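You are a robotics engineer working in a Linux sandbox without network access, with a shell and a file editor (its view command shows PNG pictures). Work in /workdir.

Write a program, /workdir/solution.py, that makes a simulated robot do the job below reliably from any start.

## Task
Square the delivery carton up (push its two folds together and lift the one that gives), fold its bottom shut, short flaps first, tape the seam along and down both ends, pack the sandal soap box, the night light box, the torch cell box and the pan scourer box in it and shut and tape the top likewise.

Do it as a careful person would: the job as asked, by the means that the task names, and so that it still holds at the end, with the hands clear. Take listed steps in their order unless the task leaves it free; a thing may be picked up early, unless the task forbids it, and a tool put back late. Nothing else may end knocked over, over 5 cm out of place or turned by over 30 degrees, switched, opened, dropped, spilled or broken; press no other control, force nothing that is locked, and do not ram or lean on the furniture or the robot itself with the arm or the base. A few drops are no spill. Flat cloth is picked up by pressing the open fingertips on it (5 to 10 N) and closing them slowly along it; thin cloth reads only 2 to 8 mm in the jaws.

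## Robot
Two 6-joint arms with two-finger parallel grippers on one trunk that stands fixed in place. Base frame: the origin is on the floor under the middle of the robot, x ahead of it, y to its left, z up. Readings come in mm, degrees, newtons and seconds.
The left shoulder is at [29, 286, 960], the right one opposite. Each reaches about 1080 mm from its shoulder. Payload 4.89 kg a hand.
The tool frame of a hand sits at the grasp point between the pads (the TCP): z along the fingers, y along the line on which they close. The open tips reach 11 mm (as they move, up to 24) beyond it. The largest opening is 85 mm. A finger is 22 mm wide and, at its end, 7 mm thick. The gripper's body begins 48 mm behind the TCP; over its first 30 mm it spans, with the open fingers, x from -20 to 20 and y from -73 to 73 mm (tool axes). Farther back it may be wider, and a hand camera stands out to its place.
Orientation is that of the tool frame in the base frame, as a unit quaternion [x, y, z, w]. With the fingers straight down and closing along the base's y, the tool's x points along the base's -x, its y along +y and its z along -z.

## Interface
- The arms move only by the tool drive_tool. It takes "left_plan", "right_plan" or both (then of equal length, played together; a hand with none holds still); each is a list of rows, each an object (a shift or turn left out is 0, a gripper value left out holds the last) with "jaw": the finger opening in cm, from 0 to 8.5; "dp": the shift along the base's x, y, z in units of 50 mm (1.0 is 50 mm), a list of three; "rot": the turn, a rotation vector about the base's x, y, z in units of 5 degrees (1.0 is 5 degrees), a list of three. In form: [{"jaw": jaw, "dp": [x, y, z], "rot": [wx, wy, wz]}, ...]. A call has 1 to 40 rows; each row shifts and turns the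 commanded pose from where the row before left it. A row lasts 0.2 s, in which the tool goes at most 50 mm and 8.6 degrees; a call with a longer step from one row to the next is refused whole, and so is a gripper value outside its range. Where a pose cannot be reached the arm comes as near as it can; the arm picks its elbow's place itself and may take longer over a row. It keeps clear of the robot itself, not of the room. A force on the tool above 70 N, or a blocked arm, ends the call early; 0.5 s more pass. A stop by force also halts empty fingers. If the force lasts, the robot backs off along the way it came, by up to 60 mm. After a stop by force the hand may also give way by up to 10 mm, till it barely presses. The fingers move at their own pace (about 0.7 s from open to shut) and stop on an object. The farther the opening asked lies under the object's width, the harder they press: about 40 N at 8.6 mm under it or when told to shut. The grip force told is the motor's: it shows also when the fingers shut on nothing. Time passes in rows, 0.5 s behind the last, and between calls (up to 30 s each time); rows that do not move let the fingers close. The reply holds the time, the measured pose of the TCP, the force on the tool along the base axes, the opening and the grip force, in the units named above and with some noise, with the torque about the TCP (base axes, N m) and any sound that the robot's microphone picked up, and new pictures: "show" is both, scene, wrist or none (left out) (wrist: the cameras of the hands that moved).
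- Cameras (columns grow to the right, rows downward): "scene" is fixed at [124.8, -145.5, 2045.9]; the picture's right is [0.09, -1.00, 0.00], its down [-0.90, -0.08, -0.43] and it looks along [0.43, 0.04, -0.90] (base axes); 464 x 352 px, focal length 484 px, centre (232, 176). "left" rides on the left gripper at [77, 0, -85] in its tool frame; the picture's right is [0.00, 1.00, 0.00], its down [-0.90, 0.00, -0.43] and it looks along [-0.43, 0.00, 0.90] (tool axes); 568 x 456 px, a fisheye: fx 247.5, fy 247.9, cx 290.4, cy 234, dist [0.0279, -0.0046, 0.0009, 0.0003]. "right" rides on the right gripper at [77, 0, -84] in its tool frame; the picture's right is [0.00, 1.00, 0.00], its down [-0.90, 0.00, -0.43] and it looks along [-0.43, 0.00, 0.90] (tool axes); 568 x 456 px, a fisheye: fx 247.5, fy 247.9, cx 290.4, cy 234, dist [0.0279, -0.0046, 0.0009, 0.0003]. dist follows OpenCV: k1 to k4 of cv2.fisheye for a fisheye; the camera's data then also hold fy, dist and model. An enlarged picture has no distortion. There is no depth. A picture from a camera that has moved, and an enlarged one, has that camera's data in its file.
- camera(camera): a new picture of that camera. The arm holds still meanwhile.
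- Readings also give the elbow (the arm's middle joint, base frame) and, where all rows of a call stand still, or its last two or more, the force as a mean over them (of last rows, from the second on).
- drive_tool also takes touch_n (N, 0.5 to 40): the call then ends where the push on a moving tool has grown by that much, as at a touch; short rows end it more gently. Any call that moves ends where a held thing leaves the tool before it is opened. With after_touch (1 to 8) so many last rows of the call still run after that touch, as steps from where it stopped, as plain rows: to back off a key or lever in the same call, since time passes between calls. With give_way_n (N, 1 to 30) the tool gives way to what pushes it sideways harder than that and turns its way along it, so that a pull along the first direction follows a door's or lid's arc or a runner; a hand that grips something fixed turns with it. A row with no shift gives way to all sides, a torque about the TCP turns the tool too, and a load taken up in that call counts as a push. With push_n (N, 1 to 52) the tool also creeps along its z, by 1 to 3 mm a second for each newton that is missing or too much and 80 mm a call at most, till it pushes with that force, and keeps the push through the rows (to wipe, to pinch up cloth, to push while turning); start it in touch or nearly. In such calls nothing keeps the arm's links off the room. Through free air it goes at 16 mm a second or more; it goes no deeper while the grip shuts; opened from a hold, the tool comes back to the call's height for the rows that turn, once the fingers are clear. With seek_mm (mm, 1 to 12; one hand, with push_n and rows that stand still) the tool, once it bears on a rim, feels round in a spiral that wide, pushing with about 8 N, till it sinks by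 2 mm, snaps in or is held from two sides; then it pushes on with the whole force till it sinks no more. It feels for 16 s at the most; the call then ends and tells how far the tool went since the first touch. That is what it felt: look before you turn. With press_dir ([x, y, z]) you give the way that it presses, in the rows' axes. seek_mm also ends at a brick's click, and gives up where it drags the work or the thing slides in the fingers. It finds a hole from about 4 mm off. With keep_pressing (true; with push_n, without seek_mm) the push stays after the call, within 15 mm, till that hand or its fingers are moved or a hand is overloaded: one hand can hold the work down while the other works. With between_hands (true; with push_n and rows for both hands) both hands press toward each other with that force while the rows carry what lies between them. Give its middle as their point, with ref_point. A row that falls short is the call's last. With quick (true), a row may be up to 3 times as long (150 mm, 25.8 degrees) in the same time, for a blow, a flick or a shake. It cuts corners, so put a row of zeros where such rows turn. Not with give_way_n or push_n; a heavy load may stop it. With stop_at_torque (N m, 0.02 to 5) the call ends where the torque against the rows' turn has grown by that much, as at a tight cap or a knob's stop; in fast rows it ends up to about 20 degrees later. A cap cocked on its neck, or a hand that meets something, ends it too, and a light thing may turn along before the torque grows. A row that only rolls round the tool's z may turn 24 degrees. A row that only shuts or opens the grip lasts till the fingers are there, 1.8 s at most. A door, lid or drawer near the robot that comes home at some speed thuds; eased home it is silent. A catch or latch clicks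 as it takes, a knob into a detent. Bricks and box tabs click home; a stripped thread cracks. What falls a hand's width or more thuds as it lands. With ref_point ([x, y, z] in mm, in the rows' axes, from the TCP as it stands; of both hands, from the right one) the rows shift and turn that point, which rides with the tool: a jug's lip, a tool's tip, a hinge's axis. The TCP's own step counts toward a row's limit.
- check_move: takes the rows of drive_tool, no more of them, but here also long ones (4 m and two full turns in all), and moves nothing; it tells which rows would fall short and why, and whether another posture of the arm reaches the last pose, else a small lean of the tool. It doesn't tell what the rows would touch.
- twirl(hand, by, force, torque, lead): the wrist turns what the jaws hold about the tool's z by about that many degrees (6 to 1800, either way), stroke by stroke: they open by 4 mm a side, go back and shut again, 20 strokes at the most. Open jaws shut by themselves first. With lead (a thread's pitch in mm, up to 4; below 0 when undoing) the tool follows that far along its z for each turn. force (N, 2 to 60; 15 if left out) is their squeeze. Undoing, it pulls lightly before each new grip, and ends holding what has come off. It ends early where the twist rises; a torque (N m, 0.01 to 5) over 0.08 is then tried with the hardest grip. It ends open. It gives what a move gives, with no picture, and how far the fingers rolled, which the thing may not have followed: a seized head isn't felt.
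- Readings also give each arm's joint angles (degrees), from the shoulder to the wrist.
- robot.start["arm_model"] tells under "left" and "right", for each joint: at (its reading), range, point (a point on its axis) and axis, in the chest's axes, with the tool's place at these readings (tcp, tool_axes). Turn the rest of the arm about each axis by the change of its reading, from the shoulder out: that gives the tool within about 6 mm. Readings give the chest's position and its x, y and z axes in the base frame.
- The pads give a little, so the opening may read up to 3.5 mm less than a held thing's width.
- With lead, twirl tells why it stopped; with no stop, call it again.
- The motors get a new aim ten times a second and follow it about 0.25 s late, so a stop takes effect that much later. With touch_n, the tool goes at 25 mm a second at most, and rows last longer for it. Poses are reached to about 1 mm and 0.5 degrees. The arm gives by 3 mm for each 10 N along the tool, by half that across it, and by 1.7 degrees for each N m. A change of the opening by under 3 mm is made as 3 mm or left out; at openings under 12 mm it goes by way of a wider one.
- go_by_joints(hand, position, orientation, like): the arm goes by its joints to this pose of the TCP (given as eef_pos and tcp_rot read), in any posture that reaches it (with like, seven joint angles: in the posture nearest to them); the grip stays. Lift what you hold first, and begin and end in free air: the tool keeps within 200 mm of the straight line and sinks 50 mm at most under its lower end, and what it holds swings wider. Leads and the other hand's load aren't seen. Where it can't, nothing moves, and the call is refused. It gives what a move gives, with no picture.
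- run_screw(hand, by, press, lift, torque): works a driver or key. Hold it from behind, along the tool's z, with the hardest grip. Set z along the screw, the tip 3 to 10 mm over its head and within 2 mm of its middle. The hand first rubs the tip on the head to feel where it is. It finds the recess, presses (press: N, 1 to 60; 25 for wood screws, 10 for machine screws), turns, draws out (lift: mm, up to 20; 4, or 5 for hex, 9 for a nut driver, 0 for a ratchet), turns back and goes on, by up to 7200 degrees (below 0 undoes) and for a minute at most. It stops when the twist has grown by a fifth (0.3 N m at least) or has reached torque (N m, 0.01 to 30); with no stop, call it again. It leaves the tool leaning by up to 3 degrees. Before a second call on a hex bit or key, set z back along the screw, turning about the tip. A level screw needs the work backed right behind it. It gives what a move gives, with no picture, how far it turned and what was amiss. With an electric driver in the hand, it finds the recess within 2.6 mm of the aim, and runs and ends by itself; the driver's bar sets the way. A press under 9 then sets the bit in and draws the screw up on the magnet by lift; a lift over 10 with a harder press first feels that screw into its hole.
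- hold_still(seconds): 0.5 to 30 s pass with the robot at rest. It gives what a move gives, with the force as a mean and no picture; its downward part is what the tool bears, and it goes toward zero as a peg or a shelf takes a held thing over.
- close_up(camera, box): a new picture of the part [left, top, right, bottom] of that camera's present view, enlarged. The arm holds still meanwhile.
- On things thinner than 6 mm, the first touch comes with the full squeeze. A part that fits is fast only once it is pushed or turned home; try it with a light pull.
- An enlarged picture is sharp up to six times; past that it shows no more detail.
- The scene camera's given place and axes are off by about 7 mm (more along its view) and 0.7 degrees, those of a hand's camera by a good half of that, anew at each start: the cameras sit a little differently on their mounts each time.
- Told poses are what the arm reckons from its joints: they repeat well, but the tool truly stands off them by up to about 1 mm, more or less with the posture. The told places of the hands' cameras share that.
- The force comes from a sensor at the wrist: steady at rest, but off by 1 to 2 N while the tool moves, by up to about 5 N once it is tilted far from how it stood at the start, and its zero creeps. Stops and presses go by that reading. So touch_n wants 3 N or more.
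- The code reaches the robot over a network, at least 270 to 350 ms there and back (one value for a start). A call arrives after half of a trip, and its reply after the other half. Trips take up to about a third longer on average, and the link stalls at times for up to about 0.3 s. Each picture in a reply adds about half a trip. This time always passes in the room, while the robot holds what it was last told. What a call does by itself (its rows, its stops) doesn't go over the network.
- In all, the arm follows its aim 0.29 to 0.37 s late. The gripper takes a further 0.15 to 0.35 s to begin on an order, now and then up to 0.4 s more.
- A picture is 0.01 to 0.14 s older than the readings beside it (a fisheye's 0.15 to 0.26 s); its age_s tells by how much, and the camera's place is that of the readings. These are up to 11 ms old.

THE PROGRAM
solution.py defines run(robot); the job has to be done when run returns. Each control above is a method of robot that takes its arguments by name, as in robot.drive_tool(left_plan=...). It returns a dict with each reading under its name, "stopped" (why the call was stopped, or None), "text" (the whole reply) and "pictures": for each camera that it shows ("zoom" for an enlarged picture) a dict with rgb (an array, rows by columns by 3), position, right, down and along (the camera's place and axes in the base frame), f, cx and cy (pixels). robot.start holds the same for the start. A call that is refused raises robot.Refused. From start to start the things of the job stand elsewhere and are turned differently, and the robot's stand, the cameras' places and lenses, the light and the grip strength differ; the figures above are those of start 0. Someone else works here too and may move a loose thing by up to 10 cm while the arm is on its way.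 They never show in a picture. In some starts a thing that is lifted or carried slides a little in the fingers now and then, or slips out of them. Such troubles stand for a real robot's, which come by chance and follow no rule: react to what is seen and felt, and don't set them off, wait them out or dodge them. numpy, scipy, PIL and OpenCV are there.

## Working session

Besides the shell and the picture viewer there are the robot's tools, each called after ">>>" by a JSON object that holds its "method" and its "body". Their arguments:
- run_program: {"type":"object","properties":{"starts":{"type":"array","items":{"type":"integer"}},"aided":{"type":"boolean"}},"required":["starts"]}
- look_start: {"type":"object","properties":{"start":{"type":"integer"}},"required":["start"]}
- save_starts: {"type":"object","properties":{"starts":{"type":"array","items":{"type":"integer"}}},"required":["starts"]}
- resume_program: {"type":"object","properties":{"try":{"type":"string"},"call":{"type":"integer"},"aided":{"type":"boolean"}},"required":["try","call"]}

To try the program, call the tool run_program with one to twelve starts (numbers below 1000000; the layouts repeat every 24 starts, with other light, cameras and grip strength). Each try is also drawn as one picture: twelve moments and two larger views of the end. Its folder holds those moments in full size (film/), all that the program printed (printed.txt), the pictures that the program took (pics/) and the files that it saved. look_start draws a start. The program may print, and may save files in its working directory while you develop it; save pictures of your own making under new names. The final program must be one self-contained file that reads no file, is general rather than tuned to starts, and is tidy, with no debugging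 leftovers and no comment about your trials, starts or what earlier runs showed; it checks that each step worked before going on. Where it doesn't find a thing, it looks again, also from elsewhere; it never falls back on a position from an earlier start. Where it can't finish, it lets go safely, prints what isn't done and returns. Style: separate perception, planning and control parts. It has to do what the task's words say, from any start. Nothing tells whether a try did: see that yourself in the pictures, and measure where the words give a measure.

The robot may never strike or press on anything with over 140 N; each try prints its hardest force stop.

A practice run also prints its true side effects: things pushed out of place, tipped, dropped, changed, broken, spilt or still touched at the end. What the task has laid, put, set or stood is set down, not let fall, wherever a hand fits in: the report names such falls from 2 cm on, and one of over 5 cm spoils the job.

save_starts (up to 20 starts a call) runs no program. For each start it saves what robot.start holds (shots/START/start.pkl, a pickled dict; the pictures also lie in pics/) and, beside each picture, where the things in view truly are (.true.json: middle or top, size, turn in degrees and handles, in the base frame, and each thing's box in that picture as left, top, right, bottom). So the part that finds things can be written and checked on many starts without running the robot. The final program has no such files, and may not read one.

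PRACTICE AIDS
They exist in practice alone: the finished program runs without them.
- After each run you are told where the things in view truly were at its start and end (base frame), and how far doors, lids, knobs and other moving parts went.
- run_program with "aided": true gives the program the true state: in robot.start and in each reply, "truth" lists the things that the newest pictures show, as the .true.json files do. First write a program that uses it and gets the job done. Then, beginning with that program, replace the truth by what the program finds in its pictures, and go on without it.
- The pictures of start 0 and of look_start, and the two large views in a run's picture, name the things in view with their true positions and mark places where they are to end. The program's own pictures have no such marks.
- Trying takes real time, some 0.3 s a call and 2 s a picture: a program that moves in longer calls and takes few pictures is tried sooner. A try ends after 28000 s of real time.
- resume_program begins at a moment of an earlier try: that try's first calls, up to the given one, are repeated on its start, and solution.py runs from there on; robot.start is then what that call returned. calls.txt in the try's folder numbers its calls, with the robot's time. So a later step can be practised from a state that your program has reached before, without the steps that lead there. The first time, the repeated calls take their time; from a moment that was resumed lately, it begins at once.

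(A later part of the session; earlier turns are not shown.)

>>> {"method": "run_program", "body": {"starts": [31,51,118,30,91,24,5010,135,38,93,92,139], "aided": true}}

```text
start 31: the program ran to its end; ended at 796 s after 245 calls; force stops 0; side effects: none; picture: runs/070_start31/film.png
truly, at the start (base frame, mm): delivery carton middle [471.0, -167.0, 742.0], turned -70.0 degrees; sandal soap box middle [622.0, 109.0, 760.0], turned 77.0 degrees; delivery carton inside top [429.0, -183.0, 818.0], turned -70.0 degrees; night light box middle [545.0, 122.0, 762.0], turned 72.0 degrees; torch cell box middle [472.0, 152.0, 758.0], turned 76.0 degrees; pan scourer box middle [395.0, 165.0, 763.0], turned 71.0 degrees; delivery carton back top flap middle [606.0, -276.0, 751.0], turned to 0.0 degrees (shut 90.0, open 0.0); delivery carton back wall middle [523.0, -307.0, 751.0], turned to 178.0 degrees (shut 90.0, open 0.0); delivery carton back bottom flap middle [440.0, -339.0, 751.0], turned to 0.0 degrees (shut 90.0, open 0.0); red tape gun middle [486.0, -561.0, 769.0], turned 24.0 degrees; carton leaflet middle [825.0, -210.0, 873.0], turned -98.0 degrees; picking tray middle [509.0, 137.0, 747.0], turned 74.0 degrees; delivery carton front top flap middle [554.0, -136.0, 742.0], turned to 0.0 degrees (shut 90.0, open 0.0); delivery carton left top flap middle [538.0, -104.0, 748.0], turned to 0.0 degrees (shut 90.0, open 0.0); delivery carton left wall middle [458.0, -134.0, 748.0], turned to 2.0 degrees (shut 90.0, open 0.0); delivery carton front bottom flap middle [388.0, -198.0, 742.0], turned to 0.0 degrees (shut 90.0, open 0.0)
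truly, at the end (base frame, mm): delivery carton middle [421.0, -285.0, 866.0], turned -39.0 degrees; sandal soap box middle [622.0, 109.0, 760.0], turned 77.0 degrees; delivery carton inside top [470.0, -226.0, 911.0], turned -39.0 degrees; night light box middle [545.0, 122.0, 762.0], turned 72.0 degrees; torch cell box middle [472.0, 152.0, 758.0], turned 76.0 degrees; pan scourer box middle [395.0, 165.0, 763.0], turned 71.0 degrees; delivery carton right bottom flap middle [525.0, -272.0, 912.0], turned to 92.5 degrees (shut 90.0, open 0.0); delivery carton right wall middle [555.0, -295.0, 866.0], turned to 91.2 degrees (shut 90.0, open 0.0); delivery carton front bottom flap middle [440.0, -261.0, 940.0], turned to 52.9 degrees (shut 90.0, open 0.0); delivery carton back bottom flap middle [497.0, -188.0, 940.0], turned to 52.9 degrees (shut 90.0, open 0.0); delivery carton back wall middle [516.0, -164.0, 866.0], turned to 88.8 degrees (shut 90.0, open 0.0); delivery carton left bottom flap middle [412.0, -177.0, 912.0], turned to 91.3 degrees (shut 90.0, open 0.0); delivery carton right top flap middle [555.0, -295.0, 782.0], turned to -0.0 degrees (shut 90.0, open 0.0); delivery carton front top flap middle [421.0, -285.0, 778.0], turned to 0.5 degrees (shut 90.0, open 0.0); delivery carton left wall middle [382.0, -154.0, 866.0], turned to 91.2 degrees (shut 90.0, open 0.0); carton leaflet middle [829.0, -207.0, 873.0], turned -97.0 degrees
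truly, parts that move: delivery carton back top flap turns from 90 (shut) to 0 (open) degrees: 0 at the start, 0 to 0.6 on the way, 0.6 at the end; delivery carton back wall turns from 90 (shut) to 0 (open) degrees: 178 at the start, 45 to 178 on the way, 88.8 at the end; delivery carton back bottom flap turns from 90 (shut) to 0 (open) degrees: 0 at the start, 0 to 90.3 on the way, 52.9 at the end; delivery carton front top flap turns from 90 (shut) to 0 (open) degrees: 0 at the start, 0 to 0.5 on the way, 0.5 at the end; delivery carton left top flap turns from 90 (shut) to 0 (open) degrees: 0 at the start, 0 to 0 on the way, -0 at the end; delivery carton left wall turns from 90 (shut) to 0 (open) degrees: 2 at the start, 2 to 135 on the way, 91.2 at the end; delivery carton front bottom flap turns from 90 (shut) to 0 (open) degrees: 0 at the start, 0 to 90.4 on the way, 52.9 at the end; delivery carton left bottom flap turns from 90 (shut) to 0 (open) degrees: 0 at the start, 0 to 150.9 on the way, 91.3 at the end
Could not drop 0: what the right hand held has slipped out
Could not drop 1: what the right hand held has slipped out
Could not drop 2: what the right hand held has slipped out
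Could not drop 2: the tape gun does not lie as it should yet
The carton is packed and taped.

start 51: the program ran to its end; ended at 1286 s after 395 calls; force stops 0; side effects: none; picture: runs/070_start51/film.png
truly, at the start (base frame, mm): delivery carton middle [401.0, -95.0, 742.0], turned -107.0 degrees; sandal soap box middle [380.0, 127.0, 760.0], turned -5.0 degrees; delivery carton inside top [358.0, -82.0, 818.0], turned -107.0 degrees; night light box middle [383.0, 205.0, 762.0], turned -10.0 degrees; torch cell box middle [403.0, 281.0, 758.0], turned -6.0 degrees; pan scourer box middle [406.0, 360.0, 763.0], turned -11.0 degrees; carton leaflet middle [737.0, -134.0, 873.0], turned -105.0 degrees; delivery carton back top flap middle [442.0, -264.0, 751.0], turned to 0.0 degrees (shut 90.0, open 0.0); delivery carton front top flap middle [486.0, -121.0, 742.0], turned to 0.0 degrees (shut 90.0, open 0.0); delivery carton left top flap middle [492.0, -86.0, 748.0], turned to 0.0 degrees (shut 90.0, open 0.0); picking tray middle [393.0, 243.0, 747.0], turned -8.0 degrees; red tape gun middle [439.0, -485.0, 769.0], turned 4.0 degrees; delivery carton back wall middle [357.0, -238.0, 751.0], turned to 178.0 degrees (shut 90.0, open 0.0); delivery carton left wall middle [411.0, -61.0, 748.0], turned to 2.0 degrees (shut 90.0, open 0.0)
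truly, at the end (base frame, mm): delivery carton middle [326.0, -129.0, 866.0], turned -20.0 degrees; sandal soap box middle [380.0, 127.0, 760.0], turned -5.0 degrees; delivery carton inside top [352.0, -57.0, 911.0], turned -20.0 degrees; night light box middle [383.0, 205.0, 762.0], turned -10.0 degrees; torch cell box middle [403.0, 281.0, 758.0], turned -6.0 degrees; pan scourer box middle [406.0, 360.0, 763.0], turned -11.0 degrees; red tape gun middle [438.0, -558.0, 769.0], turned 39.0 degrees; delivery carton back bottom flap middle [368.0, -13.0, 940.0], turned to 52.6 degrees (shut 90.0, open 0.0); delivery carton back wall middle [378.0, 15.0, 866.0], turned to 90.0 degrees (shut 90.0, open 0.0); picking tray middle [393.0, 243.0, 747.0], turned -8.0 degrees
truly, parts that move: delivery carton back top flap turns from 90 (shut) to 0 (open) degrees: 0 at the start, 0 to 0.6 on the way, 0.5 at the end; delivery carton front top flap turns from 90 (shut) to 0 (open) degrees: 0 at the start, 0 to 1.1 on the way, 1.1 at the end; delivery carton left top flap turns from 90 (shut) to 0 (open) degrees: 0 at the start, 0 to 0.1 on the way, 0.1 at the end; delivery carton back wall turns from 90 (shut) to 0 (open) degrees: 178 at the start, 45 to 178 on the way, 90 at the end; delivery carton left wall turns from 90 (shut) to 0 (open) degrees: 2 at the start, 2 to 135 on the way, 90 at the end; delivery carton left bottom flap turns from 90 (shut) to 0 (open) degrees: 0 at the start, 0 to 152.7 on the way, 92.4 at the end; delivery carton front bottom flap turns from 90 (shut) to 0 (open) degrees: 0 at the start, 0 to 90.4 on the way, 52.5 at the end; delivery carton back bottom flap turns from 90 (shut) to 0 (open) degrees: 0 at the start, 0 to 90.3 on the way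, 52.6 at the end
Could not drop 0: what the right hand held has slipped out
Could not drop 1: what the right hand held has slipped out
Could not drop 2: what the right hand held has slipped out
Could not drop 2: what the right hand held has slipped out
Could not drop 2: the left hand cannot take the tape gun over
The carton is packed and taped.

start 118: the program ran to its end; ended at 1795 s after 534 calls; force stops 0; side effects: none; picture: runs/070_start118/film.png
truly, at the start (base frame, mm): delivery carton middle [802.0, -177.0, 742.0], turned -75.0 degrees; sandal soap box middle [861.0, 182.0, 760.0], turned 103.0 degrees; delivery carton inside top [759.0, -188.0, 818.0], turned -75.0 degrees; night light box middle [786.0, 161.0, 762.0], turned 98.0 degrees; torch cell box middle [707.0, 156.0, 758.0], turned 102.0 degrees; pan scourer box middle [632.0, 135.0, 763.0], turned 97.0 degrees; delivery carton front bottom flap middle [716.0, -200.0, 742.0], turned to 0.0 degrees (shut 90.0, open 0.0); delivery carton back bottom flap middle [754.0, -345.0, 751.0], turned to 0.0 degrees (shut 90.0, open 0.0); delivery carton left bottom flap middle [711.0, -165.0, 748.0], turned to 0.0 degrees (shut 90.0, open 0.0); picking tray middle [746.0, 159.0, 747.0], turned 100.0 degrees; delivery carton back wall middle [840.0, -322.0, 751.0], turned to 178.0 degrees (shut 90.0, open 0.0); delivery carton left wall middle [793.0, -143.0, 748.0], turned to 2.0 degrees (shut 90.0, open 0.0); delivery carton left top flap middle [875.0, -121.0, 748.0], turned to 0.0 degrees (shut 90.0, open 0.0); delivery carton front top flap middle [888.0, -154.0, 742.0], turned to 0.0 degrees (shut 90.0, open 0.0); delivery carton back top flap middle [926.0, -299.0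, 751.0], turned to 0.0 degrees (shut 90.0, open 0.0)
truly, at the end (base frame, mm): delivery carton middle [690.0, -183.0, 866.0], turned -40.0 degrees; sandal soap box middle [862.0, 181.0, 760.0], turned 102.0 degrees; delivery carton inside top [739.0, -124.0, 911.0], turned -40.0 degrees; night light box middle [786.0, 160.0, 762.0], turned 97.0 degrees; torch cell box middle [708.0, 155.0, 758.0], turned 101.0 degrees; pan scourer box middle [632.0, 135.0, 763.0], turned 96.0 degrees
truly, parts that move: delivery carton front bottom flap turns from 90 (shut) to 0 (open) degrees: 0 at the start, 0 to 90.3 on the way, 52.8 at the end; delivery carton back bottom flap turns from 90 (shut) to 0 (open) degrees: 0 at the start, 0 to 90.3 on the way, 52.8 at the end; delivery carton left bottom flap turns from 90 (shut) to 0 (open) degrees: 0 at the start, 0 to 145.1 on the way, 87.8 at the end; delivery carton back wall turns from 90 (shut) to 0 (open) degrees: 178 at the start, 45 to 178 on the way, 90.6 at the end; delivery carton left wall turns from 90 (shut) to 0 (open) degrees: 2 at the start, 2 to 135 on the way, 89.4 at the end; delivery carton left top flap turns from 90 (shut) to 0 (open) degrees: 0 at the start, 0 to 0 on the way, -0 at the end; delivery carton front top flap turns from 90 (shut) to 0 (open) degrees: 0 at the start, 0 to 0.5 on the way, 0.5 at the end; delivery carton back top flap turns from 90 (shut) to 0 (open) degrees: 0 at the start, 0 to 0.5 on the way, 0.5 at the end
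Could not drop 0: what the right hand held has slipped out
Could not drop 0: there is no room to work on the tape gun
Could not drop 0: there is no room to work on the tape gun
Could not drop 0: there is no room to work on the tape gun
Could not drop 0: FORCED hand-back failure
Not done: drop 0; drop 1; drop 2

start 30: the program ran to its end; ended at 936 s after 258 calls; force stops 0; side effects: tape gun on the floor; picture: runs/070_start30/film.png
truly, at the start (base frame, mm): delivery carton middle [544.0, -167.0, 742.0], turned -79.0 degrees; sandal soap box middle [436.0, 57.0, 760.0], turned -56.0 degrees; delivery carton inside top [500.0, -175.0, 818.0], turned -79.0 degrees; night light box middle [499.0, 104.0, 762.0], turned -61.0 degrees; torch cell box middle [570.0, 137.0, 758.0], turned -57.0 degrees; pan scourer box middle [633.0, 184.0, 763.0], turned -62.0 degrees; picking tray middle [534.0, 121.0, 747.0], turned -59.0 degrees; delivery carton back wall middle [572.0, -314.0, 751.0], turned to 178.0 degrees (shut 90.0, open 0.0); delivery carton back bottom flap middle [485.0, -331.0, 751.0], turned to 0.0 degrees (shut 90.0, open 0.0); delivery carton back top flap middle [659.0, -298.0, 751.0], turned to 0.0 degrees (shut 90.0, open 0.0); red tape gun middle [636.0, -568.0, 769.0], turned 16.0 degrees; delivery carton front bottom flap middle [457.0, -184.0, 742.0], turned to 0.0 degrees (shut 90.0, open 0.0); delivery carton front top flap middle [631.0, -150.0, 742.0], turned to 0.0 degrees (shut 90.0, open 0.0); delivery carton left wall middle [537.0, -133.0, 748.0], turned to 2.0 degrees (shut 90.0, open 0.0); delivery carton left top flap middle [621.0, -117.0, 748.0], turned to 0.0 degrees (shut 90.0, open 0.0); delivery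 carton left bottom flap middle [454.0, -149.0, 748.0], turned to 0.0 degrees (shut 90.0, open 0.0)
truly, at the end (base frame, mm): delivery carton middle [503.0, -303.0, 866.0], turned -50.0 degrees; sandal soap box middle [436.0, 57.0, 760.0], turned -56.0 degrees; delivery carton inside top [561.0, -253.0, 911.0], turned -50.0 degrees; night light box middle [499.0, 104.0, 762.0], turned -61.0 degrees; torch cell box middle [570.0, 137.0, 758.0], turned -57.0 degrees; pan scourer box middle [633.0, 184.0, 763.0], turned -62.0 degrees; delivery carton front bottom flap middle [526.0, -283.0, 940.0], turned to 52.9 degrees (shut 90.0, open 0.0); delivery carton right bottom flap middle [608.0, -309.0, 913.0], turned to 91.1 degrees (shut 90.0, open 0.0); delivery carton right wall middle [633.0, -338.0, 866.0], turned to 90.6 degrees (shut 90.0, open 0.0); delivery carton back bottom flap middle [596.0, -222.0, 940.0], turned to 52.9 degrees (shut 90.0, open 0.0)
truly, parts that move: delivery carton back wall turns from 90 (shut) to 0 (open) degrees: 178 at the start, 45 to 178 on the way, 89.4 at the end; delivery carton back bottom flap turns from 90 (shut) to 0 (open) degrees: 0 at the start, 0 to 90.4 on the way, 52.9 at the end; delivery carton back top flap turns from 90 (shut) to 0 (open) degrees: 0 at the start, 0 to 0.6 on the way, 0.6 at the end; delivery carton front bottom flap turns from 90 (shut) to 0 (open) degrees: 0 at the start, 0 to 90.3 on the way, 52.9 at the end; delivery carton front top flap turns from 90 (shut) to 0 (open) degrees: 0 at the start, 0 to 0.7 on the way, 0.7 at the end; delivery carton left wall turns from 90 (shut) to 0 (open) degrees: 2 at the start, 2 to 135 on the way, 90.6 at the end; delivery carton left top flap turns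 from 90 (shut) to 0 (open) degrees: 0 at the start, 0 to 0 on the way, -0 at the end; delivery carton left bottom flap turns from 90 (shut) to 0 (open) degrees: 0 at the start, 0 to 152.4 on the way, 92.2 at the end
Could not drop 0: what the right hand held has slipped out
Could not drop 0: the tape gun has slipped out
Could not drop 0: FORCED hand-back failure
Could not drop 0: the tape gun has slipped out
Could not drop 0: the tape gun has fallen out of sight
Could not drop 0: the tape gun has fallen out of sight
Could not drop 0: the tape gun has fallen out of sight
Not done: drop 0; drop 1; drop 2

start 91: the program ran to its end; ended at 466 s after 129 calls; force stops 0; side effects: none; picture: runs/070_start91/film.png
truly, at the start (base frame, mm): delivery carton middle [785.0, -168.0, 742.0], turned -64.0 degrees; sandal soap box middle [590.0, -36.0, 760.0], turned 15.0 degrees; delivery carton inside top [745.0, -188.0, 818.0], turned -64.0 degrees; night light box middle [566.0, 39.0, 762.0], turned 10.0 degrees; torch cell box middle [558.0, 117.0, 758.0], turned 14.0 degrees; pan scourer box middle [534.0, 192.0, 763.0], turned 9.0 degrees; picking tray middle [562.0, 78.0, 747.0], turned 12.0 degrees; delivery carton back bottom flap middle [771.0, -342.0, 751.0], turned to 0.0 degrees (shut 90.0, open 0.0); delivery carton back wall middle [851.0, -303.0, 751.0], turned to 178.0 degrees (shut 90.0, open 0.0); delivery carton front bottom flap middle [705.0, -207.0, 742.0], turned to 0.0 degrees (shut 90.0, open 0.0); delivery carton left bottom flap middle [693.0, -174.0, 748.0], turned to 0.0 degrees (shut 90.0, open 0.0); delivery carton back top flap middle [931.0, -264.0, 751.0], turned to 0.0 degrees (shut 90.0, open 0.0); delivery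 carton left wall middle [770.0, -137.0, 748.0], turned to 2.0 degrees (shut 90.0, open 0.0)
truly, at the end (base frame, mm): delivery carton middle [673.0, -288.0, 866.0], turned -30.0 degrees; sandal soap box middle [590.0, -36.0, 760.0], turned 15.0 degrees; delivery carton inside top [711.0, -221.0, 911.0], turned -30.0 degrees; night light box middle [566.0, 39.0, 762.0], turned 10.0 degrees; torch cell box middle [558.0, 117.0, 758.0], turned 14.0 degrees; pan scourer box middle [534.0, 192.0, 763.0], turned 9.0 degrees
truly, parts that move: delivery carton back bottom flap turns from 90 (shut) to 0 (open) degrees: 0 at the start, 0 to 90.4 on the way, 52.9 at the end; delivery carton back wall turns from 90 (shut) to 0 (open) degrees: 178 at the start, 45 to 178 on the way, 90.9 at the end; delivery carton front bottom flap turns from 90 (shut) to 0 (open) degrees: 0 at the start, 0 to 90.4 on the way, 52.8 at the end; delivery carton left bottom flap turns from 90 (shut) to 0 (open) degrees: 0 at the start, 0 to 152.5 on the way, 92.4 at the end; delivery carton back top flap turns from 90 (shut) to 0 (open) degrees: 0 at the start, 0 to 1 on the way, 1 at the end; delivery carton left wall turns from 90 (shut) to 0 (open) degrees: 2 at the start, 2 to 135 on the way, 89.1 at the end; delivery carton left top flap turns from 90 (shut) to 0 (open) degrees: 0 at the start, 0 to 0 on the way, -0 at the end; delivery carton front top flap turns from 90 (shut) to 0 (open) degrees: 0 at the start, 0 to 0.9 on the way, 0.6 at the end
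Could not drop 0: what the right hand held has slipped out
Could not drop 0: the tape gun is out of reach
Could not drop 0: the tape gun is out of reach
Could not drop 0: the tape gun is out of reach
Could not drop 0: the tape gun is out of reach
Not done: drop 0; drop 1; drop 2

start 24: the program ran to its end; ended at 545 s after 154 calls; force stops 0; side effects: none; picture: runs/070_start24/film.png
truly, at the start (base frame, mm): delivery carton middle [710.0, -222.0, 742.0], turned -40.0 degrees; sandal soap box middle [697.0, 136.0, 760.0], turned 84.0 degrees; delivery carton inside top [681.0, -256.0, 818.0], turned -40.0 degrees; night light box middle [619.0, 140.0, 762.0], turned 79.0 degrees; torch cell box middle [543.0, 160.0, 758.0], turned 83.0 degrees; pan scourer box middle [465.0, 165.0, 763.0], turned 78.0 degrees; delivery carton front bottom flap middle [653.0, -289.0, 742.0], turned to 0.0 degrees (shut 90.0, open 0.0); delivery carton left bottom flap middle [628.0, -264.0, 748.0], turned to 0.0 degrees (shut 90.0, open 0.0); picking tray middle [581.0, 150.0, 747.0], turned 81.0 degrees; delivery carton back bottom flap middle [767.0, -386.0, 751.0], turned to 0.0 degrees (shut 90.0, open 0.0); delivery carton left wall middle [683.0, -199.0, 748.0], turned to 2.0 degrees (shut 90.0, open 0.0); delivery carton back wall middle [824.0, -319.0, 751.0], turned to 178.0 degrees (shut 90.0, open 0.0); delivery carton left top flap middle [738.0, -134.0, 748.0], turned to 0.0 degrees (shut 90.0, open 0.0); delivery carton front top flap middle [768.0, -154.0, 742.0], turned to 0.0 degrees (shut 90.0, open 0.0); delivery carton back top flap middle [882.0, -251.0, 751.0], turned to 0.0 degrees (shut 90.0, open 0.0); red tape gun middle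 [963.0, -531.0, 769.0], turned 54.0 degrees
truly, at the end (base frame, mm): delivery carton middle [515.0, -187.0, 866.0], turned -38.0 degrees; sandal soap box middle [696.0, 135.0, 760.0], turned 84.0 degrees; delivery carton inside top [563.0, -127.0, 911.0], turned -38.0 degrees; night light box middle [618.0, 140.0, 762.0], turned 79.0 degrees; torch cell box middle [543.0, 160.0, 758.0], turned 83.0 degrees; pan scourer box middle [464.0, 165.0, 763.0], turned 78.0 degrees
truly, parts that move: delivery carton front bottom flap turns from 90 (shut) to 0 (open) degrees: 0 at the start, 0 to 90.3 on the way, 52.9 at the end; delivery carton left bottom flap turns from 90 (shut) to 0 (open) degrees: 0 at the start, 0 to 152.6 on the way, 92.5 at the end; delivery carton back bottom flap turns from 90 (shut) to 0 (open) degrees: 0 at the start, 0 to 90.3 on the way, 52.9 at the end; delivery carton left wall turns from 90 (shut) to 0 (open) degrees: 2 at the start, 2 to 135 on the way, 90.4 at the end; delivery carton back wall turns from 90 (shut) to 0 (open) degrees: 178 at the start, 45 to 178 on the way, 89.6 at the end; delivery carton left top flap turns from 90 (shut) to 0 (open) degrees: 0 at the start, 0 to 0 on the way, -0 at the end; delivery carton front top flap turns from 90 (shut) to 0 (open) degrees: 0 at the start, 0 to 0.6 on the way, 0.6 at the end; delivery carton back top flap turns from 90 (shut) to 0 (open) degrees: 0 at the start, 0 to 1 on the way, 0.9 at the end
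Could not drop 0: what the right hand held has slipped out
Could not drop 0: FORCED hand-back failure
Could not drop 0: what the left hand held has slipped out
Could not drop 0: the tape gun is out of reach
Could not drop 0: the tape gun is out of reach
Could not drop 0: the tape gun is out of reach
Not done: drop 0; drop 1; drop 2

start 5010: the program ran to its end; ended at 829 s after 245 calls; force stops 0; side effects: none; picture: runs/070_start5010/film.png
truly, at the start (base frame, mm): delivery carton middle [718.0, -165.0, 742.0], turned -54.0 degrees; sandal soap box middle [830.0, 127.0, 760.0], turned 88.0 degrees; delivery carton inside top [682.0, -191.0, 818.0], turned -54.0 degrees; night light box middle [751.0, 126.0, 762.0], turned 83.0 degrees; torch cell box middle [674.0, 140.0, 758.0], turned 87.0 degrees; pan scourer box middle [596.0, 139.0, 763.0], turned 82.0 degrees; delivery carton front bottom flap middle [646.0, -217.0, 742.0], turned to 0.0 degrees (shut 90.0, open 0.0); delivery carton left bottom flap middle [629.0, -187.0, 748.0], turned to 0.0 degrees (shut 90.0, open 0.0); delivery carton back bottom flap middle [735.0, -338.0, 751.0], turned to 0.0 degrees (shut 90.0, open 0.0); delivery carton left wall middle [697.0, -136.0, 748.0], turned to 2.0 degrees (shut 90.0, open 0.0); delivery carton back wall middle [807.0, -285.0, 751.0], turned to 178.0 degrees (shut 90.0, open 0.0); delivery carton left top flap middle [765.0, -86.0, 748.0], turned to 0.0 degrees (shut 90.0, open 0.0); delivery carton front top flap middle [789.0, -112.0, 742.0], turned to 0.0 degrees (shut 90.0, open 0.0); delivery carton back top flap middle [878.0, -233.0, 751.0], turned to 0.0 degrees (shut 90.0, open 0.0); picking tray middle [713.0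, 133.0, 747.0], turned 85.0 degrees; red tape gun middle [853.0, -560.0, 769.0], turned 24.0 degrees
truly, at the end (base frame, mm): delivery carton middle [560.0, -211.0, 866.0], turned -49.0 degrees; sandal soap box middle [830.0, 127.0, 760.0], turned 88.0 degrees; delivery carton inside top [618.0, -161.0, 911.0], turned -49.0 degrees; night light box middle [751.0, 126.0, 762.0], turned 83.0 degrees; torch cell box middle [674.0, 140.0, 758.0], turned 87.0 degrees; pan scourer box middle [596.0, 139.0, 763.0], turned 82.0 degrees; red tape gun middle [853.0, -561.0, 769.0], turned 25.0 degrees; delivery carton right top flap middle [691.0, -245.0, 782.0], turned to -0.0 degrees (shut 90.0, open 0.0); delivery carton right bottom flap middle [666.0, -216.0, 908.0], turned to 97.6 degrees (shut 90.0, open 0.0)
truly, parts that move: delivery carton front bottom flap turns from 90 (shut) to 0 (open) degrees: 0 at the start, 0 to 90.3 on the way, 52.9 at the end; delivery carton left bottom flap turns from 90 (shut) to 0 (open) degrees: 0 at the start, 0 to 144.4 on the way, 87.6 at the end; delivery carton back bottom flap turns from 90 (shut) to 0 (open) degrees: 0 at the start, 0 to 90.3 on the way, 52.9 at the end; delivery carton left wall turns from 90 (shut) to 0 (open) degrees: 2 at the start, 2 to 135 on the way, 90.5 at the end; delivery carton back wall turns from 90 (shut) to 0 (open) degrees: 178 at the start, 45 to 178 on the way, 89.5 at the end; delivery carton left top flap turns from 90 (shut) to 0 (open) degrees: 0 at the start, 0 to 0 on the way, -0 at the end; delivery carton front top flap turns from 90 (shut) to 0 (open) degrees: 0 at the start, 0 to 0.9 on the way, 0.9 at the end; delivery carton back top flap turns from 90 (shut) to 0 (open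) degrees: 0 at the start, 0 to 0.9 on the way, 0.8 at the end
Could not drop 0: what the right hand held has slipped out
Could not drop 0: FORCED hand-back failure
Could not drop 1: what the right hand held has slipped out
Could not drop 2: what the right hand held has slipped out
The carton is packed and taped.

start 135: the program ran to its end; ended at 714 s after 219 calls; force stops 0; side effects: none; picture: runs/070_start135/film.png
truly, at the start (base frame, mm): delivery carton middle [431.0, -146.0, 742.0], turned -93.0 degrees; sandal soap box middle [414.0, 113.0, 760.0], turned -70.0 degrees; delivery carton inside top [387.0, -144.0, 818.0], turned -93.0 degrees; night light box middle [486.0, 143.0, 762.0], turned -75.0 degrees; torch cell box middle [563.0, 158.0, 758.0], turned -71.0 degrees; pan scourer box middle [636.0, 188.0, 763.0], turned -76.0 degrees; picking tray middle [525.0, 151.0, 747.0], turned -73.0 degrees; carton leaflet middle [767.0, -260.0, 873.0], turned -100.0 degrees; delivery carton back top flap middle [513.0, -300.0, 751.0], turned to 0.0 degrees (shut 90.0, open 0.0); delivery carton back wall middle [424.0, -295.0, 751.0], turned to 178.0 degrees (shut 90.0, open 0.0); red tape gun middle [438.0, -504.0, 769.0], turned 10.0 degrees; delivery carton front top flap middle [520.0, -150.0, 742.0], turned to 0.0 degrees (shut 90.0, open 0.0); delivery carton left top flap middle [518.0, -115.0, 748.0], turned to 0.0 degrees (shut 90.0, open 0.0); delivery carton back bottom flap middle [336.0, -291.0, 751.0], turned to 0.0 degrees (shut 90.0, open 0.0); delivery carton left wall middle [433.0, -111.0, 748.0], turned to 2.0 degrees (shut 90.0, open 0.0); delivery carton front bottom flap middle [343.0, -141.0, 742.0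], turned to 0.0 degrees (shut 90.0, open 0.0)
truly, at the end (base frame, mm): delivery carton middle [383.0, -209.0, 866.0], turned -20.0 degrees; sandal soap box middle [414.0, 113.0, 760.0], turned -70.0 degrees; delivery carton inside top [409.0, -137.0, 911.0], turned -20.0 degrees; night light box middle [486.0, 143.0, 762.0], turned -75.0 degrees; torch cell box middle [563.0, 158.0, 758.0], turned -71.0 degrees; pan scourer box middle [636.0, 188.0, 763.0], turned -76.0 degrees; red tape gun middle [437.0, -585.0, 769.0], turned 27.0 degrees; delivery carton front top flap middle [383.0, -209.0, 778.0], turned to 1.0 degrees (shut 90.0, open 0.0)
truly, parts that move: delivery carton back top flap turns from 90 (shut) to 0 (open) degrees: 0 at the start, -0.1 to 0.6 on the way, 0.6 at the end; delivery carton back wall turns from 90 (shut) to 0 (open) degrees: 178 at the start, 45 to 178 on the way, 89.5 at the end; delivery carton front top flap turns from 90 (shut) to 0 (open) degrees: 0 at the start, 0 to 1 on the way, 1 at the end; delivery carton left top flap turns from 90 (shut) to 0 (open) degrees: 0 at the start, 0 to 0 on the way, -0 at the end; delivery carton back bottom flap turns from 90 (shut) to 0 (open) degrees: 0 at the start, 0 to 90.3 on the way, 52.9 at the end; delivery carton left wall turns from 90 (shut) to 0 (open) degrees: 2 at the start, 2 to 135 on the way, 90.5 at the end; delivery carton front bottom flap turns from 90 (shut) to 0 (open) degrees: 0 at the start, 0 to 90.3 on the way, 52.8 at the end; delivery carton left bottom flap turns from 90 (shut) to 0 (open) degrees: 0 at the start, 0 to 161.5 on the way, 98.1 at the end
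Could not drop 0: what the right hand held has slipped out
Could not drop 1: what the right hand held has slipped out
Could not drop 2: what the right hand held has slipped out
The carton is packed and taped.

start 38: the program ran to its end; ended at 834 s after 266 calls; force stops 0; side effects: none; picture: runs/070_start38/film.png
truly, at the start (base frame, mm): delivery carton middle [624.0, -208.0, 742.0], turned -65.0 degrees; sandal soap box middle [756.0, 229.0, 760.0], turned 139.0 degrees; delivery carton inside top [583.0, -227.0, 818.0], turned -65.0 degrees; night light box middle [708.0, 167.0, 762.0], turned 134.0 degrees; torch cell box middle [648.0, 116.0, 758.0], turned 138.0 degrees; pan scourer box middle [600.0, 54.0, 763.0], turned 133.0 degrees; delivery carton back bottom flap middle [608.0, -382.0, 751.0], turned to 0.0 degrees (shut 90.0, open 0.0); picking tray middle [678.0, 142.0, 747.0], turned 136.0 degrees; delivery carton back wall middle [688.0, -344.0, 751.0], turned to 178.0 degrees (shut 90.0, open 0.0); delivery carton front bottom flap middle [544.0, -246.0, 742.0], turned to 0.0 degrees (shut 90.0, open 0.0); delivery carton left bottom flap middle [532.0, -213.0, 748.0], turned to 0.0 degrees (shut 90.0, open 0.0); delivery carton back top flap middle [768.0, -305.0, 751.0], turned to 0.0 degrees (shut 90.0, open 0.0); delivery carton left wall middle [609.0, -176.0, 748.0], turned to 2.0 degrees (shut 90.0, open 0.0); red tape gun middle [632.0, -628.0, 769.0], turned 11.0 degrees; delivery carton front top flap middle [704.0, -170.0, 742.0], turned to 0.0 degrees (shut 90.0, open 0.0); delivery carton left top flap middle [685.0, -140.0, 748.0], turned to 0.0 degrees (shut 90.0, open 0.0)
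truly, at the end (base frame, mm): delivery carton middle [514.0, -250.0, 866.0], turned -45.0 degrees; sandal soap box middle [756.0, 229.0, 760.0], turned 139.0 degrees; delivery carton inside top [568.0, -196.0, 911.0], turned -45.0 degrees; night light box middle [708.0, 167.0, 762.0], turned 134.0 degrees; torch cell box middle [648.0, 116.0, 758.0], turned 138.0 degrees; pan scourer box middle [600.0, 54.0, 763.0], turned 133.0 degrees; red tape gun middle [613.0, -633.0, 769.0], turned 12.0 degrees; delivery carton right wall middle [647.0, -275.0, 866.0], turned to 89.9 degrees (shut 90.0, open 0.0); delivery carton right top flap middle [647.0, -275.0, 782.0], turned to 1.1 degrees (shut 90.0, open 0.0); delivery carton front top flap middle [514.0, -250.0, 778.0], turned to 0.9 degrees (shut 90.0, open 0.0); delivery carton right bottom flap middle [620.0, -248.0, 914.0], turned to 88.4 degrees (shut 90.0, open 0.0); delivery carton front bottom flap middle [535.0, -229.0, 940.0], turned to 52.9 degrees (shut 90.0, open 0.0)
truly, parts that move: delivery carton back bottom flap turns from 90 (shut) to 0 (open) degrees: 0 at the start, 0 to 90.3 on the way, 52.7 at the end; delivery carton back wall turns from 90 (shut) to 0 (open) degrees: 178 at the start, 45 to 178 on the way, 90.1 at the end; delivery carton front bottom flap turns from 90 (shut) to 0 (open) degrees: 0 at the start, 0 to 90.3 on the way, 52.9 at the end; delivery carton left bottom flap turns from 90 (shut) to 0 (open) degrees: 0 at the start, 0 to 159.2 on the way, 96.4 at the end; delivery carton back top flap turns from 90 (shut) to 0 (open) degrees: 0 at the start, 0 to 1.2 on the way, 1.1 at the end; delivery carton left wall turns from 90 (shut) to 0 (open) degrees: 2 at the start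, 2 to 135 on the way, 89.9 at the end; delivery carton front top flap turns from 90 (shut) to 0 (open) degrees: 0 at the start, 0 to 1 on the way, 0.9 at the end; delivery carton left top flap turns from 90 (shut) to 0 (open) degrees: 0 at the start, 0 to 0 on the way, -0 at the end
Could not drop 0: what the right hand held has slipped out
Could not drop 1: what the right hand held has slipped out
Could not drop 2: what the right hand held has slipped out
The carton is packed and taped.

start 93: the program ran to its end; ended at 707 s after 225 calls; force stops 0; side effects: none; picture: runs/070_start93/film.png
truly, at the start (base frame, mm): sandal soap box middle [731.0, -13.0, 760.0], turned -26.0 degrees; delivery carton inside top [644.0, -164.0, 818.0], turned -128.0 degrees; night light box middle [762.0, 59.0, 762.0], turned -31.0 degrees; torch cell box middle [807.0, 123.0, 758.0], turned -27.0 degrees; pan scourer box middle [839.0, 195.0, 763.0], turned -32.0 degrees; delivery carton back top flap middle [658.0, -364.0, 751.0], turned to 0.0 degrees (shut 90.0, open 0.0); delivery carton back wall middle [588.0, -309.0, 751.0], turned to 178.0 degrees (shut 90.0, open 0.0); delivery carton back bottom flap middle [517.0, -255.0, 751.0], turned to 0.0 degrees (shut 90.0, open 0.0); red tape gun middle [495.0, -583.0, 769.0], turned 3.0 degrees; delivery carton front top flap middle [750.0, -245.0, 742.0], turned to 0.0 degrees (shut 90.0, open 0.0); carton leaflet middle [936.0, -373.0, 873.0], turned -114.0 degrees; delivery carton left top flap middle [768.0, -215.0, 748.0], turned to 0.0 degrees (shut 90.0, open 0.0); delivery carton left wall middle [701.0, -163.0, 748.0], turned to 2.0 degrees (shut 90.0, open 0.0); delivery carton front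 bottom flap middle [609.0, -136.0, 742.0], turned to 0.0 degrees (shut 90.0, open 0.0); picking tray middle [785.0, 91.0, 747.0], turned -29.0 degrees; delivery carton left bottom flap middle [634.0, -111.0, 748.0], turned to 0.0 degrees (shut 90.0, open 0.0)
truly, at the end (base frame, mm): delivery carton middle [525.0, -303.0, 866.0], turned -49.0 degrees; sandal soap box middle [731.0, -13.0, 760.0], turned -26.0 degrees; delivery carton inside top [582.0, -252.0, 911.0], turned -49.0 degrees; night light box middle [762.0, 59.0, 762.0], turned -31.0 degrees; torch cell box middle [807.0, 123.0, 758.0], turned -27.0 degrees; pan scourer box middle [839.0, 195.0, 763.0], turned -32.0 degrees; red tape gun middle [481.0, -602.0, 769.0], turned 17.0 degrees; delivery carton front top flap middle [525.0, -303.0, 778.0], turned to 0.5 degrees (shut 90.0, open 0.0); delivery carton front bottom flap middle [547.0, -283.0, 940.0], turned to 52.9 degrees (shut 90.0, open 0.0); delivery carton right wall middle [655.0, -336.0, 866.0], turned to 90.8 degrees (shut 90.0, open 0.0); delivery carton right top flap middle [655.0, -336.0, 782.0], turned to -0.0 degrees (shut 90.0, open 0.0); delivery carton right bottom flap middle [630.0, -307.0, 914.0], turned to 89.3 degrees (shut 90.0, open 0.0)
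truly, parts that move: delivery carton back top flap turns from 90 (shut) to 0 (open) degrees: 0 at the start, 0 to 1.2 on the way, 1 at the end; delivery carton back wall turns from 90 (shut) to 0 (open) degrees: 178 at the start, 45 to 178 on the way, 89.2 at the end; delivery carton back bottom flap turns from 90 (shut) to 0 (open) degrees: 0 at the start, 0 to 90.3 on the way, 52.9 at the end; delivery carton front top flap turns from 90 (shut) to 0 (open) degrees: 0 at the start, 0 to 0.5 on the way, 0.5 at the end; delivery carton left top flap turns from 90 (shut) to 0 (open) degrees: 0 at the start, 0 to 0 on the way, -0 at the end; delivery carton left wall turns from 90 (shut) to 0 (open) degrees: 2 at the start, 2 to 135 on the way, 90.8 at the end; delivery carton front bottom flap turns from 90 (shut) to 0 (open) degrees: 0 at the start, 0 to 90.3 on the way, 52.9 at the end; delivery carton left bottom flap turns from 90 (shut) to 0 (open) degrees: 0 at the start, 0 to 156.5 on the way, 95 at the end
Could not drop 0: what the right hand held has slipped out
Could not drop 1: what the right hand held has slipped out
Could not drop 2: what the right hand held has slipped out
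The carton is packed and taped.

start 92: the program ran to its end; ended at 1285 s after 377 calls; force stops 0; side effects: picking tray was pushed out of place; picture: runs/070_start92/film.png
truly, at the start (base frame, mm): delivery carton middle [462.0, -214.0, 742.0], turned -102.0 degrees; sandal soap box middle [607.0, 41.0, 760.0], turned 43.0 degrees; delivery carton inside top [418.0, -205.0, 818.0], turned -102.0 degrees; night light box middle [551.0, 96.0, 762.0], turned 38.0 degrees; torch cell box middle [507.0, 161.0, 758.0], turned 42.0 degrees; pan scourer box middle [451.0, 216.0, 763.0], turned 37.0 degrees; delivery carton left top flap middle [552.0, -196.0, 748.0], turned to 0.0 degrees (shut 90.0, open 0.0); delivery carton left wall middle [469.0, -179.0, 748.0], turned to 2.0 degrees (shut 90.0, open 0.0); delivery carton front top flap middle [549.0, -232.0, 742.0], turned to 0.0 degrees (shut 90.0, open 0.0); delivery carton back top flap middle [519.0, -378.0, 751.0], turned to 0.0 degrees (shut 90.0, open 0.0); delivery carton back wall middle [432.0, -361.0, 751.0], turned to 178.0 degrees (shut 90.0, open 0.0); picking tray middle [529.0, 128.0, 747.0], turned 40.0 degrees; delivery carton left bottom flap middle [386.0, -162.0, 748.0], turned to 0.0 degrees (shut 90.0, open 0.0); delivery carton front bottom flap middle [375.0, -196.0, 742.0], turned to 0.0 degrees (shut 90.0, open 0.0); delivery carton right wall middle [425.0, -395.0, 744.0], turned to 2.0 degrees (shut 90.0, open 0.0); delivery carton back bottom flap middle [345.0, -343.0, 751.0], turned to 0.0 degrees (shut 90.0, open 0.0)
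truly, at the end (base frame, mm): delivery carton middle [380.0, -300.0, 866.0], turned -49.0 degrees; sandal soap box middle [668.0, -26.0, 760.0], turned 23.0 degrees; delivery carton inside top [437.0, -249.0, 911.0], turned -49.0 degrees; night light box middle [635.0, 45.0, 762.0], turned 18.0 degrees; torch cell box middle [614.0, 121.0, 758.0], turned 23.0 degrees; pan scourer box middle [579.0, 195.0, 763.0], turned 20.0 degrees; delivery carton front bottom flap middle [403.0, -280.0, 940.0], turned to 52.7 degrees (shut 90.0, open 0.0); delivery carton right bottom flap middle [488.0, -305.0, 913.0], turned to 89.6 degrees (shut 90.0, open 0.0); delivery carton right wall middle [513.0, -334.0, 866.0], turned to 88.3 degrees (shut 90.0, open 0.0); delivery carton back bottom flap middle [475.0, -221.0, 940.0], turned to 52.7 degrees (shut 90.0, open 0.0)
truly, parts that move: delivery carton left top flap turns from 90 (shut) to 0 (open) degrees: 0 at the start, 0 to 0 on the way, -0 at the end; delivery carton left wall turns from 90 (shut) to 0 (open) degrees: 2 at the start, 2 to 135 on the way, 88.3 at the end; delivery carton front top flap turns from 90 (shut) to 0 (open) degrees: 0 at the start, 0 to 0.9 on the way, 0.6 at the end; delivery carton back top flap turns from 90 (shut) to 0 (open) degrees: 0 at the start, 0 to 1 on the way, 0.9 at the end; delivery carton back wall turns from 90 (shut) to 0 (open) degrees: 178 at the start, 45 to 178 on the way, 91.7 at the end; delivery carton left bottom flap turns from 90 (shut) to 0 (open) degrees: 0 at the start, 0 to 156.7 on the way, 94.9 at the end; delivery carton front bottom flap turns from 90 (shut) to 0 (open) degrees: 0 at the start, 0 to 90.3 on the way, 52.7 at the end; delivery carton right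 wall turns from 90 (shut) to 0 (open) degrees: 2 at the start, 2 to 135 on the way, 88.3 at the end
Could not drop 0: what the right hand held has slipped out
Could not drop 1: what the right hand held has slipped out
Could not drop 1: FORCED hand-back failure
Could not drop 1: the tape gun has slipped out
Could not drop 1: the tape gun has fallen out of sight
Could not drop 1: the tape gun has fallen out of sight
Could not drop 1: the tape gun has fallen out of sight
Not done: drop 1; drop 2

start 139: the program ran to its end; ended at 577 s after 161 calls; force stops 0; side effects: none; picture: runs/070_start139/film.png
truly, at the start (base frame, mm): delivery carton middle [785.0, -168.0, 742.0], turned -64.0 degrees; sandal soap box middle [590.0, -35.0, 760.0], turned 15.0 degrees; delivery carton inside top [745.0, -188.0, 818.0], turned -64.0 degrees; night light box middle [566.0, 39.0, 762.0], turned 10.0 degrees; torch cell box middle [558.0, 117.0, 758.0], turned 14.0 degrees; pan scourer box middle [534.0, 192.0, 763.0], turned 9.0 degrees; picking tray middle [562.0, 78.0, 747.0], turned 12.0 degrees; delivery carton back bottom flap middle [771.0, -342.0, 751.0], turned to 0.0 degrees (shut 90.0, open 0.0); delivery carton front bottom flap middle [705.0, -207.0, 742.0], turned to 0.0 degrees (shut 90.0, open 0.0); delivery carton left bottom flap middle [693.0, -174.0, 748.0], turned to 0.0 degrees (shut 90.0, open 0.0); delivery carton back wall middle [851.0, -303.0, 751.0], turned to 178.0 degrees (shut 90.0, open 0.0); delivery carton left wall middle [770.0, -137.0, 748.0], turned to 2.0 degrees (shut 90.0, open 0.0); delivery carton back top flap middle [931.0, -264.0, 751.0], turned to 0.0 degrees (shut 90.0, open 0.0); delivery carton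 left top flap middle [846.0, -99.0, 748.0], turned to 0.0 degrees (shut 90.0, open 0.0); delivery carton front top flap middle [865.0, -129.0, 742.0], turned to 0.0 degrees (shut 90.0, open 0.0)
truly, at the end (base frame, mm): delivery carton middle [674.0, -289.0, 866.0], turned -30.0 degrees; sandal soap box middle [590.0, -35.0, 760.0], turned 15.0 degrees; delivery carton inside top [713.0, -222.0, 911.0], turned -30.0 degrees; night light box middle [566.0, 39.0, 762.0], turned 10.0 degrees; torch cell box middle [558.0, 117.0, 758.0], turned 14.0 degrees; pan scourer box middle [534.0, 192.0, 763.0], turned 9.0 degrees
truly, parts that move: delivery carton back bottom flap turns from 90 (shut) to 0 (open) degrees: 0 at the start, 0 to 90.3 on the way, 52.9 at the end; delivery carton front bottom flap turns from 90 (shut) to 0 (open) degrees: 0 at the start, 0 to 90.4 on the way, 52.9 at the end; delivery carton left bottom flap turns from 90 (shut) to 0 (open) degrees: 0 at the start, 0 to 154.1 on the way, 93.5 at the end; delivery carton back wall turns from 90 (shut) to 0 (open) degrees: 178 at the start, 45 to 178 on the way, 90.3 at the end; delivery carton left wall turns from 90 (shut) to 0 (open) degrees: 2 at the start, 2 to 135 on the way, 89.7 at the end; delivery carton back top flap turns from 90 (shut) to 0 (open) degrees: 0 at the start, 0 to 0.8 on the way, 0.8 at the end; delivery carton left top flap turns from 90 (shut) to 0 (open) degrees: 0 at the start, 0 to 0 on the way, -0 at the end; delivery carton front top flap turns from 90 (shut) to 0 (open) degrees: 0 at the start, 0 to 0.6 on the way, 0.3 at the end
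Could not drop 0: what the right hand held has slipped out
Could not drop 1: there is no room to work on the tape gun
Could not drop 1: what the right hand held has slipped out
Could not drop 1: the tape gun is out of reach
Could not drop 1: the tape gun is out of reach
Could not drop 1: the tape gun is out of reach
Not done: drop 1; drop 2
```

```bash
cd /workdir && ls runs | tail -15 && cat dev/build.sh && cat dev/mk.sh && wc -l src/*
```

```text
069_start5010
069_start5015
069_start5019
070_start118
070_start135
070_start139
070_start24
070_start30
070_start31
070_start38
070_start5010
070_start51
070_start91
070_start92
070_start93
#!/bin/bash
# build.sh [tail files...]  -> solution.py
cd /workdir; cat src/[0-9]*.py "$@" > solution.py; python3 -m py_compile solution.py && wc -l solution.py
#!/bin/bash
# mk.sh [-r TRY STEP] [-s STOP_AFTER] [extra tails]
cd /workdir; : > tmp/cfg.py
while [ $# -gt 0 ]; do case $1 in
 -r) python3 - "$2" "$3" >> tmp/cfg.py <<'PY'
import json,sys
S=json.load(open(f'/workdir/runs/{sys.argv[1]}/state.json'))[sys.argv[2]]; S['step']=int(sys.argv[2]); print('RESUME =',repr(S)); sys.stderr.write(f"resume call {S['call']}\n")
PY
 shift 3;;
 -s) echo "STOP_AFTER = $2" >> tmp/cfg.py; shift 2;;
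 *) cat $1 >> tmp/cfg.py; shift;;
esac; done
dev/build.sh dev/tail.py tmp/cfg.py
    18 src/00_head.py
    95 src/10_geometry.py
   115 src/20_robot.py
   109 src/30_shapes.py
   327 src/40_vision.py
   246 src/45_scene.py
   474 src/50_manoeuvres.py
   234 src/55_planner.py
   169 src/60_control.py
   823 src/70_job.py
  2610 total
```

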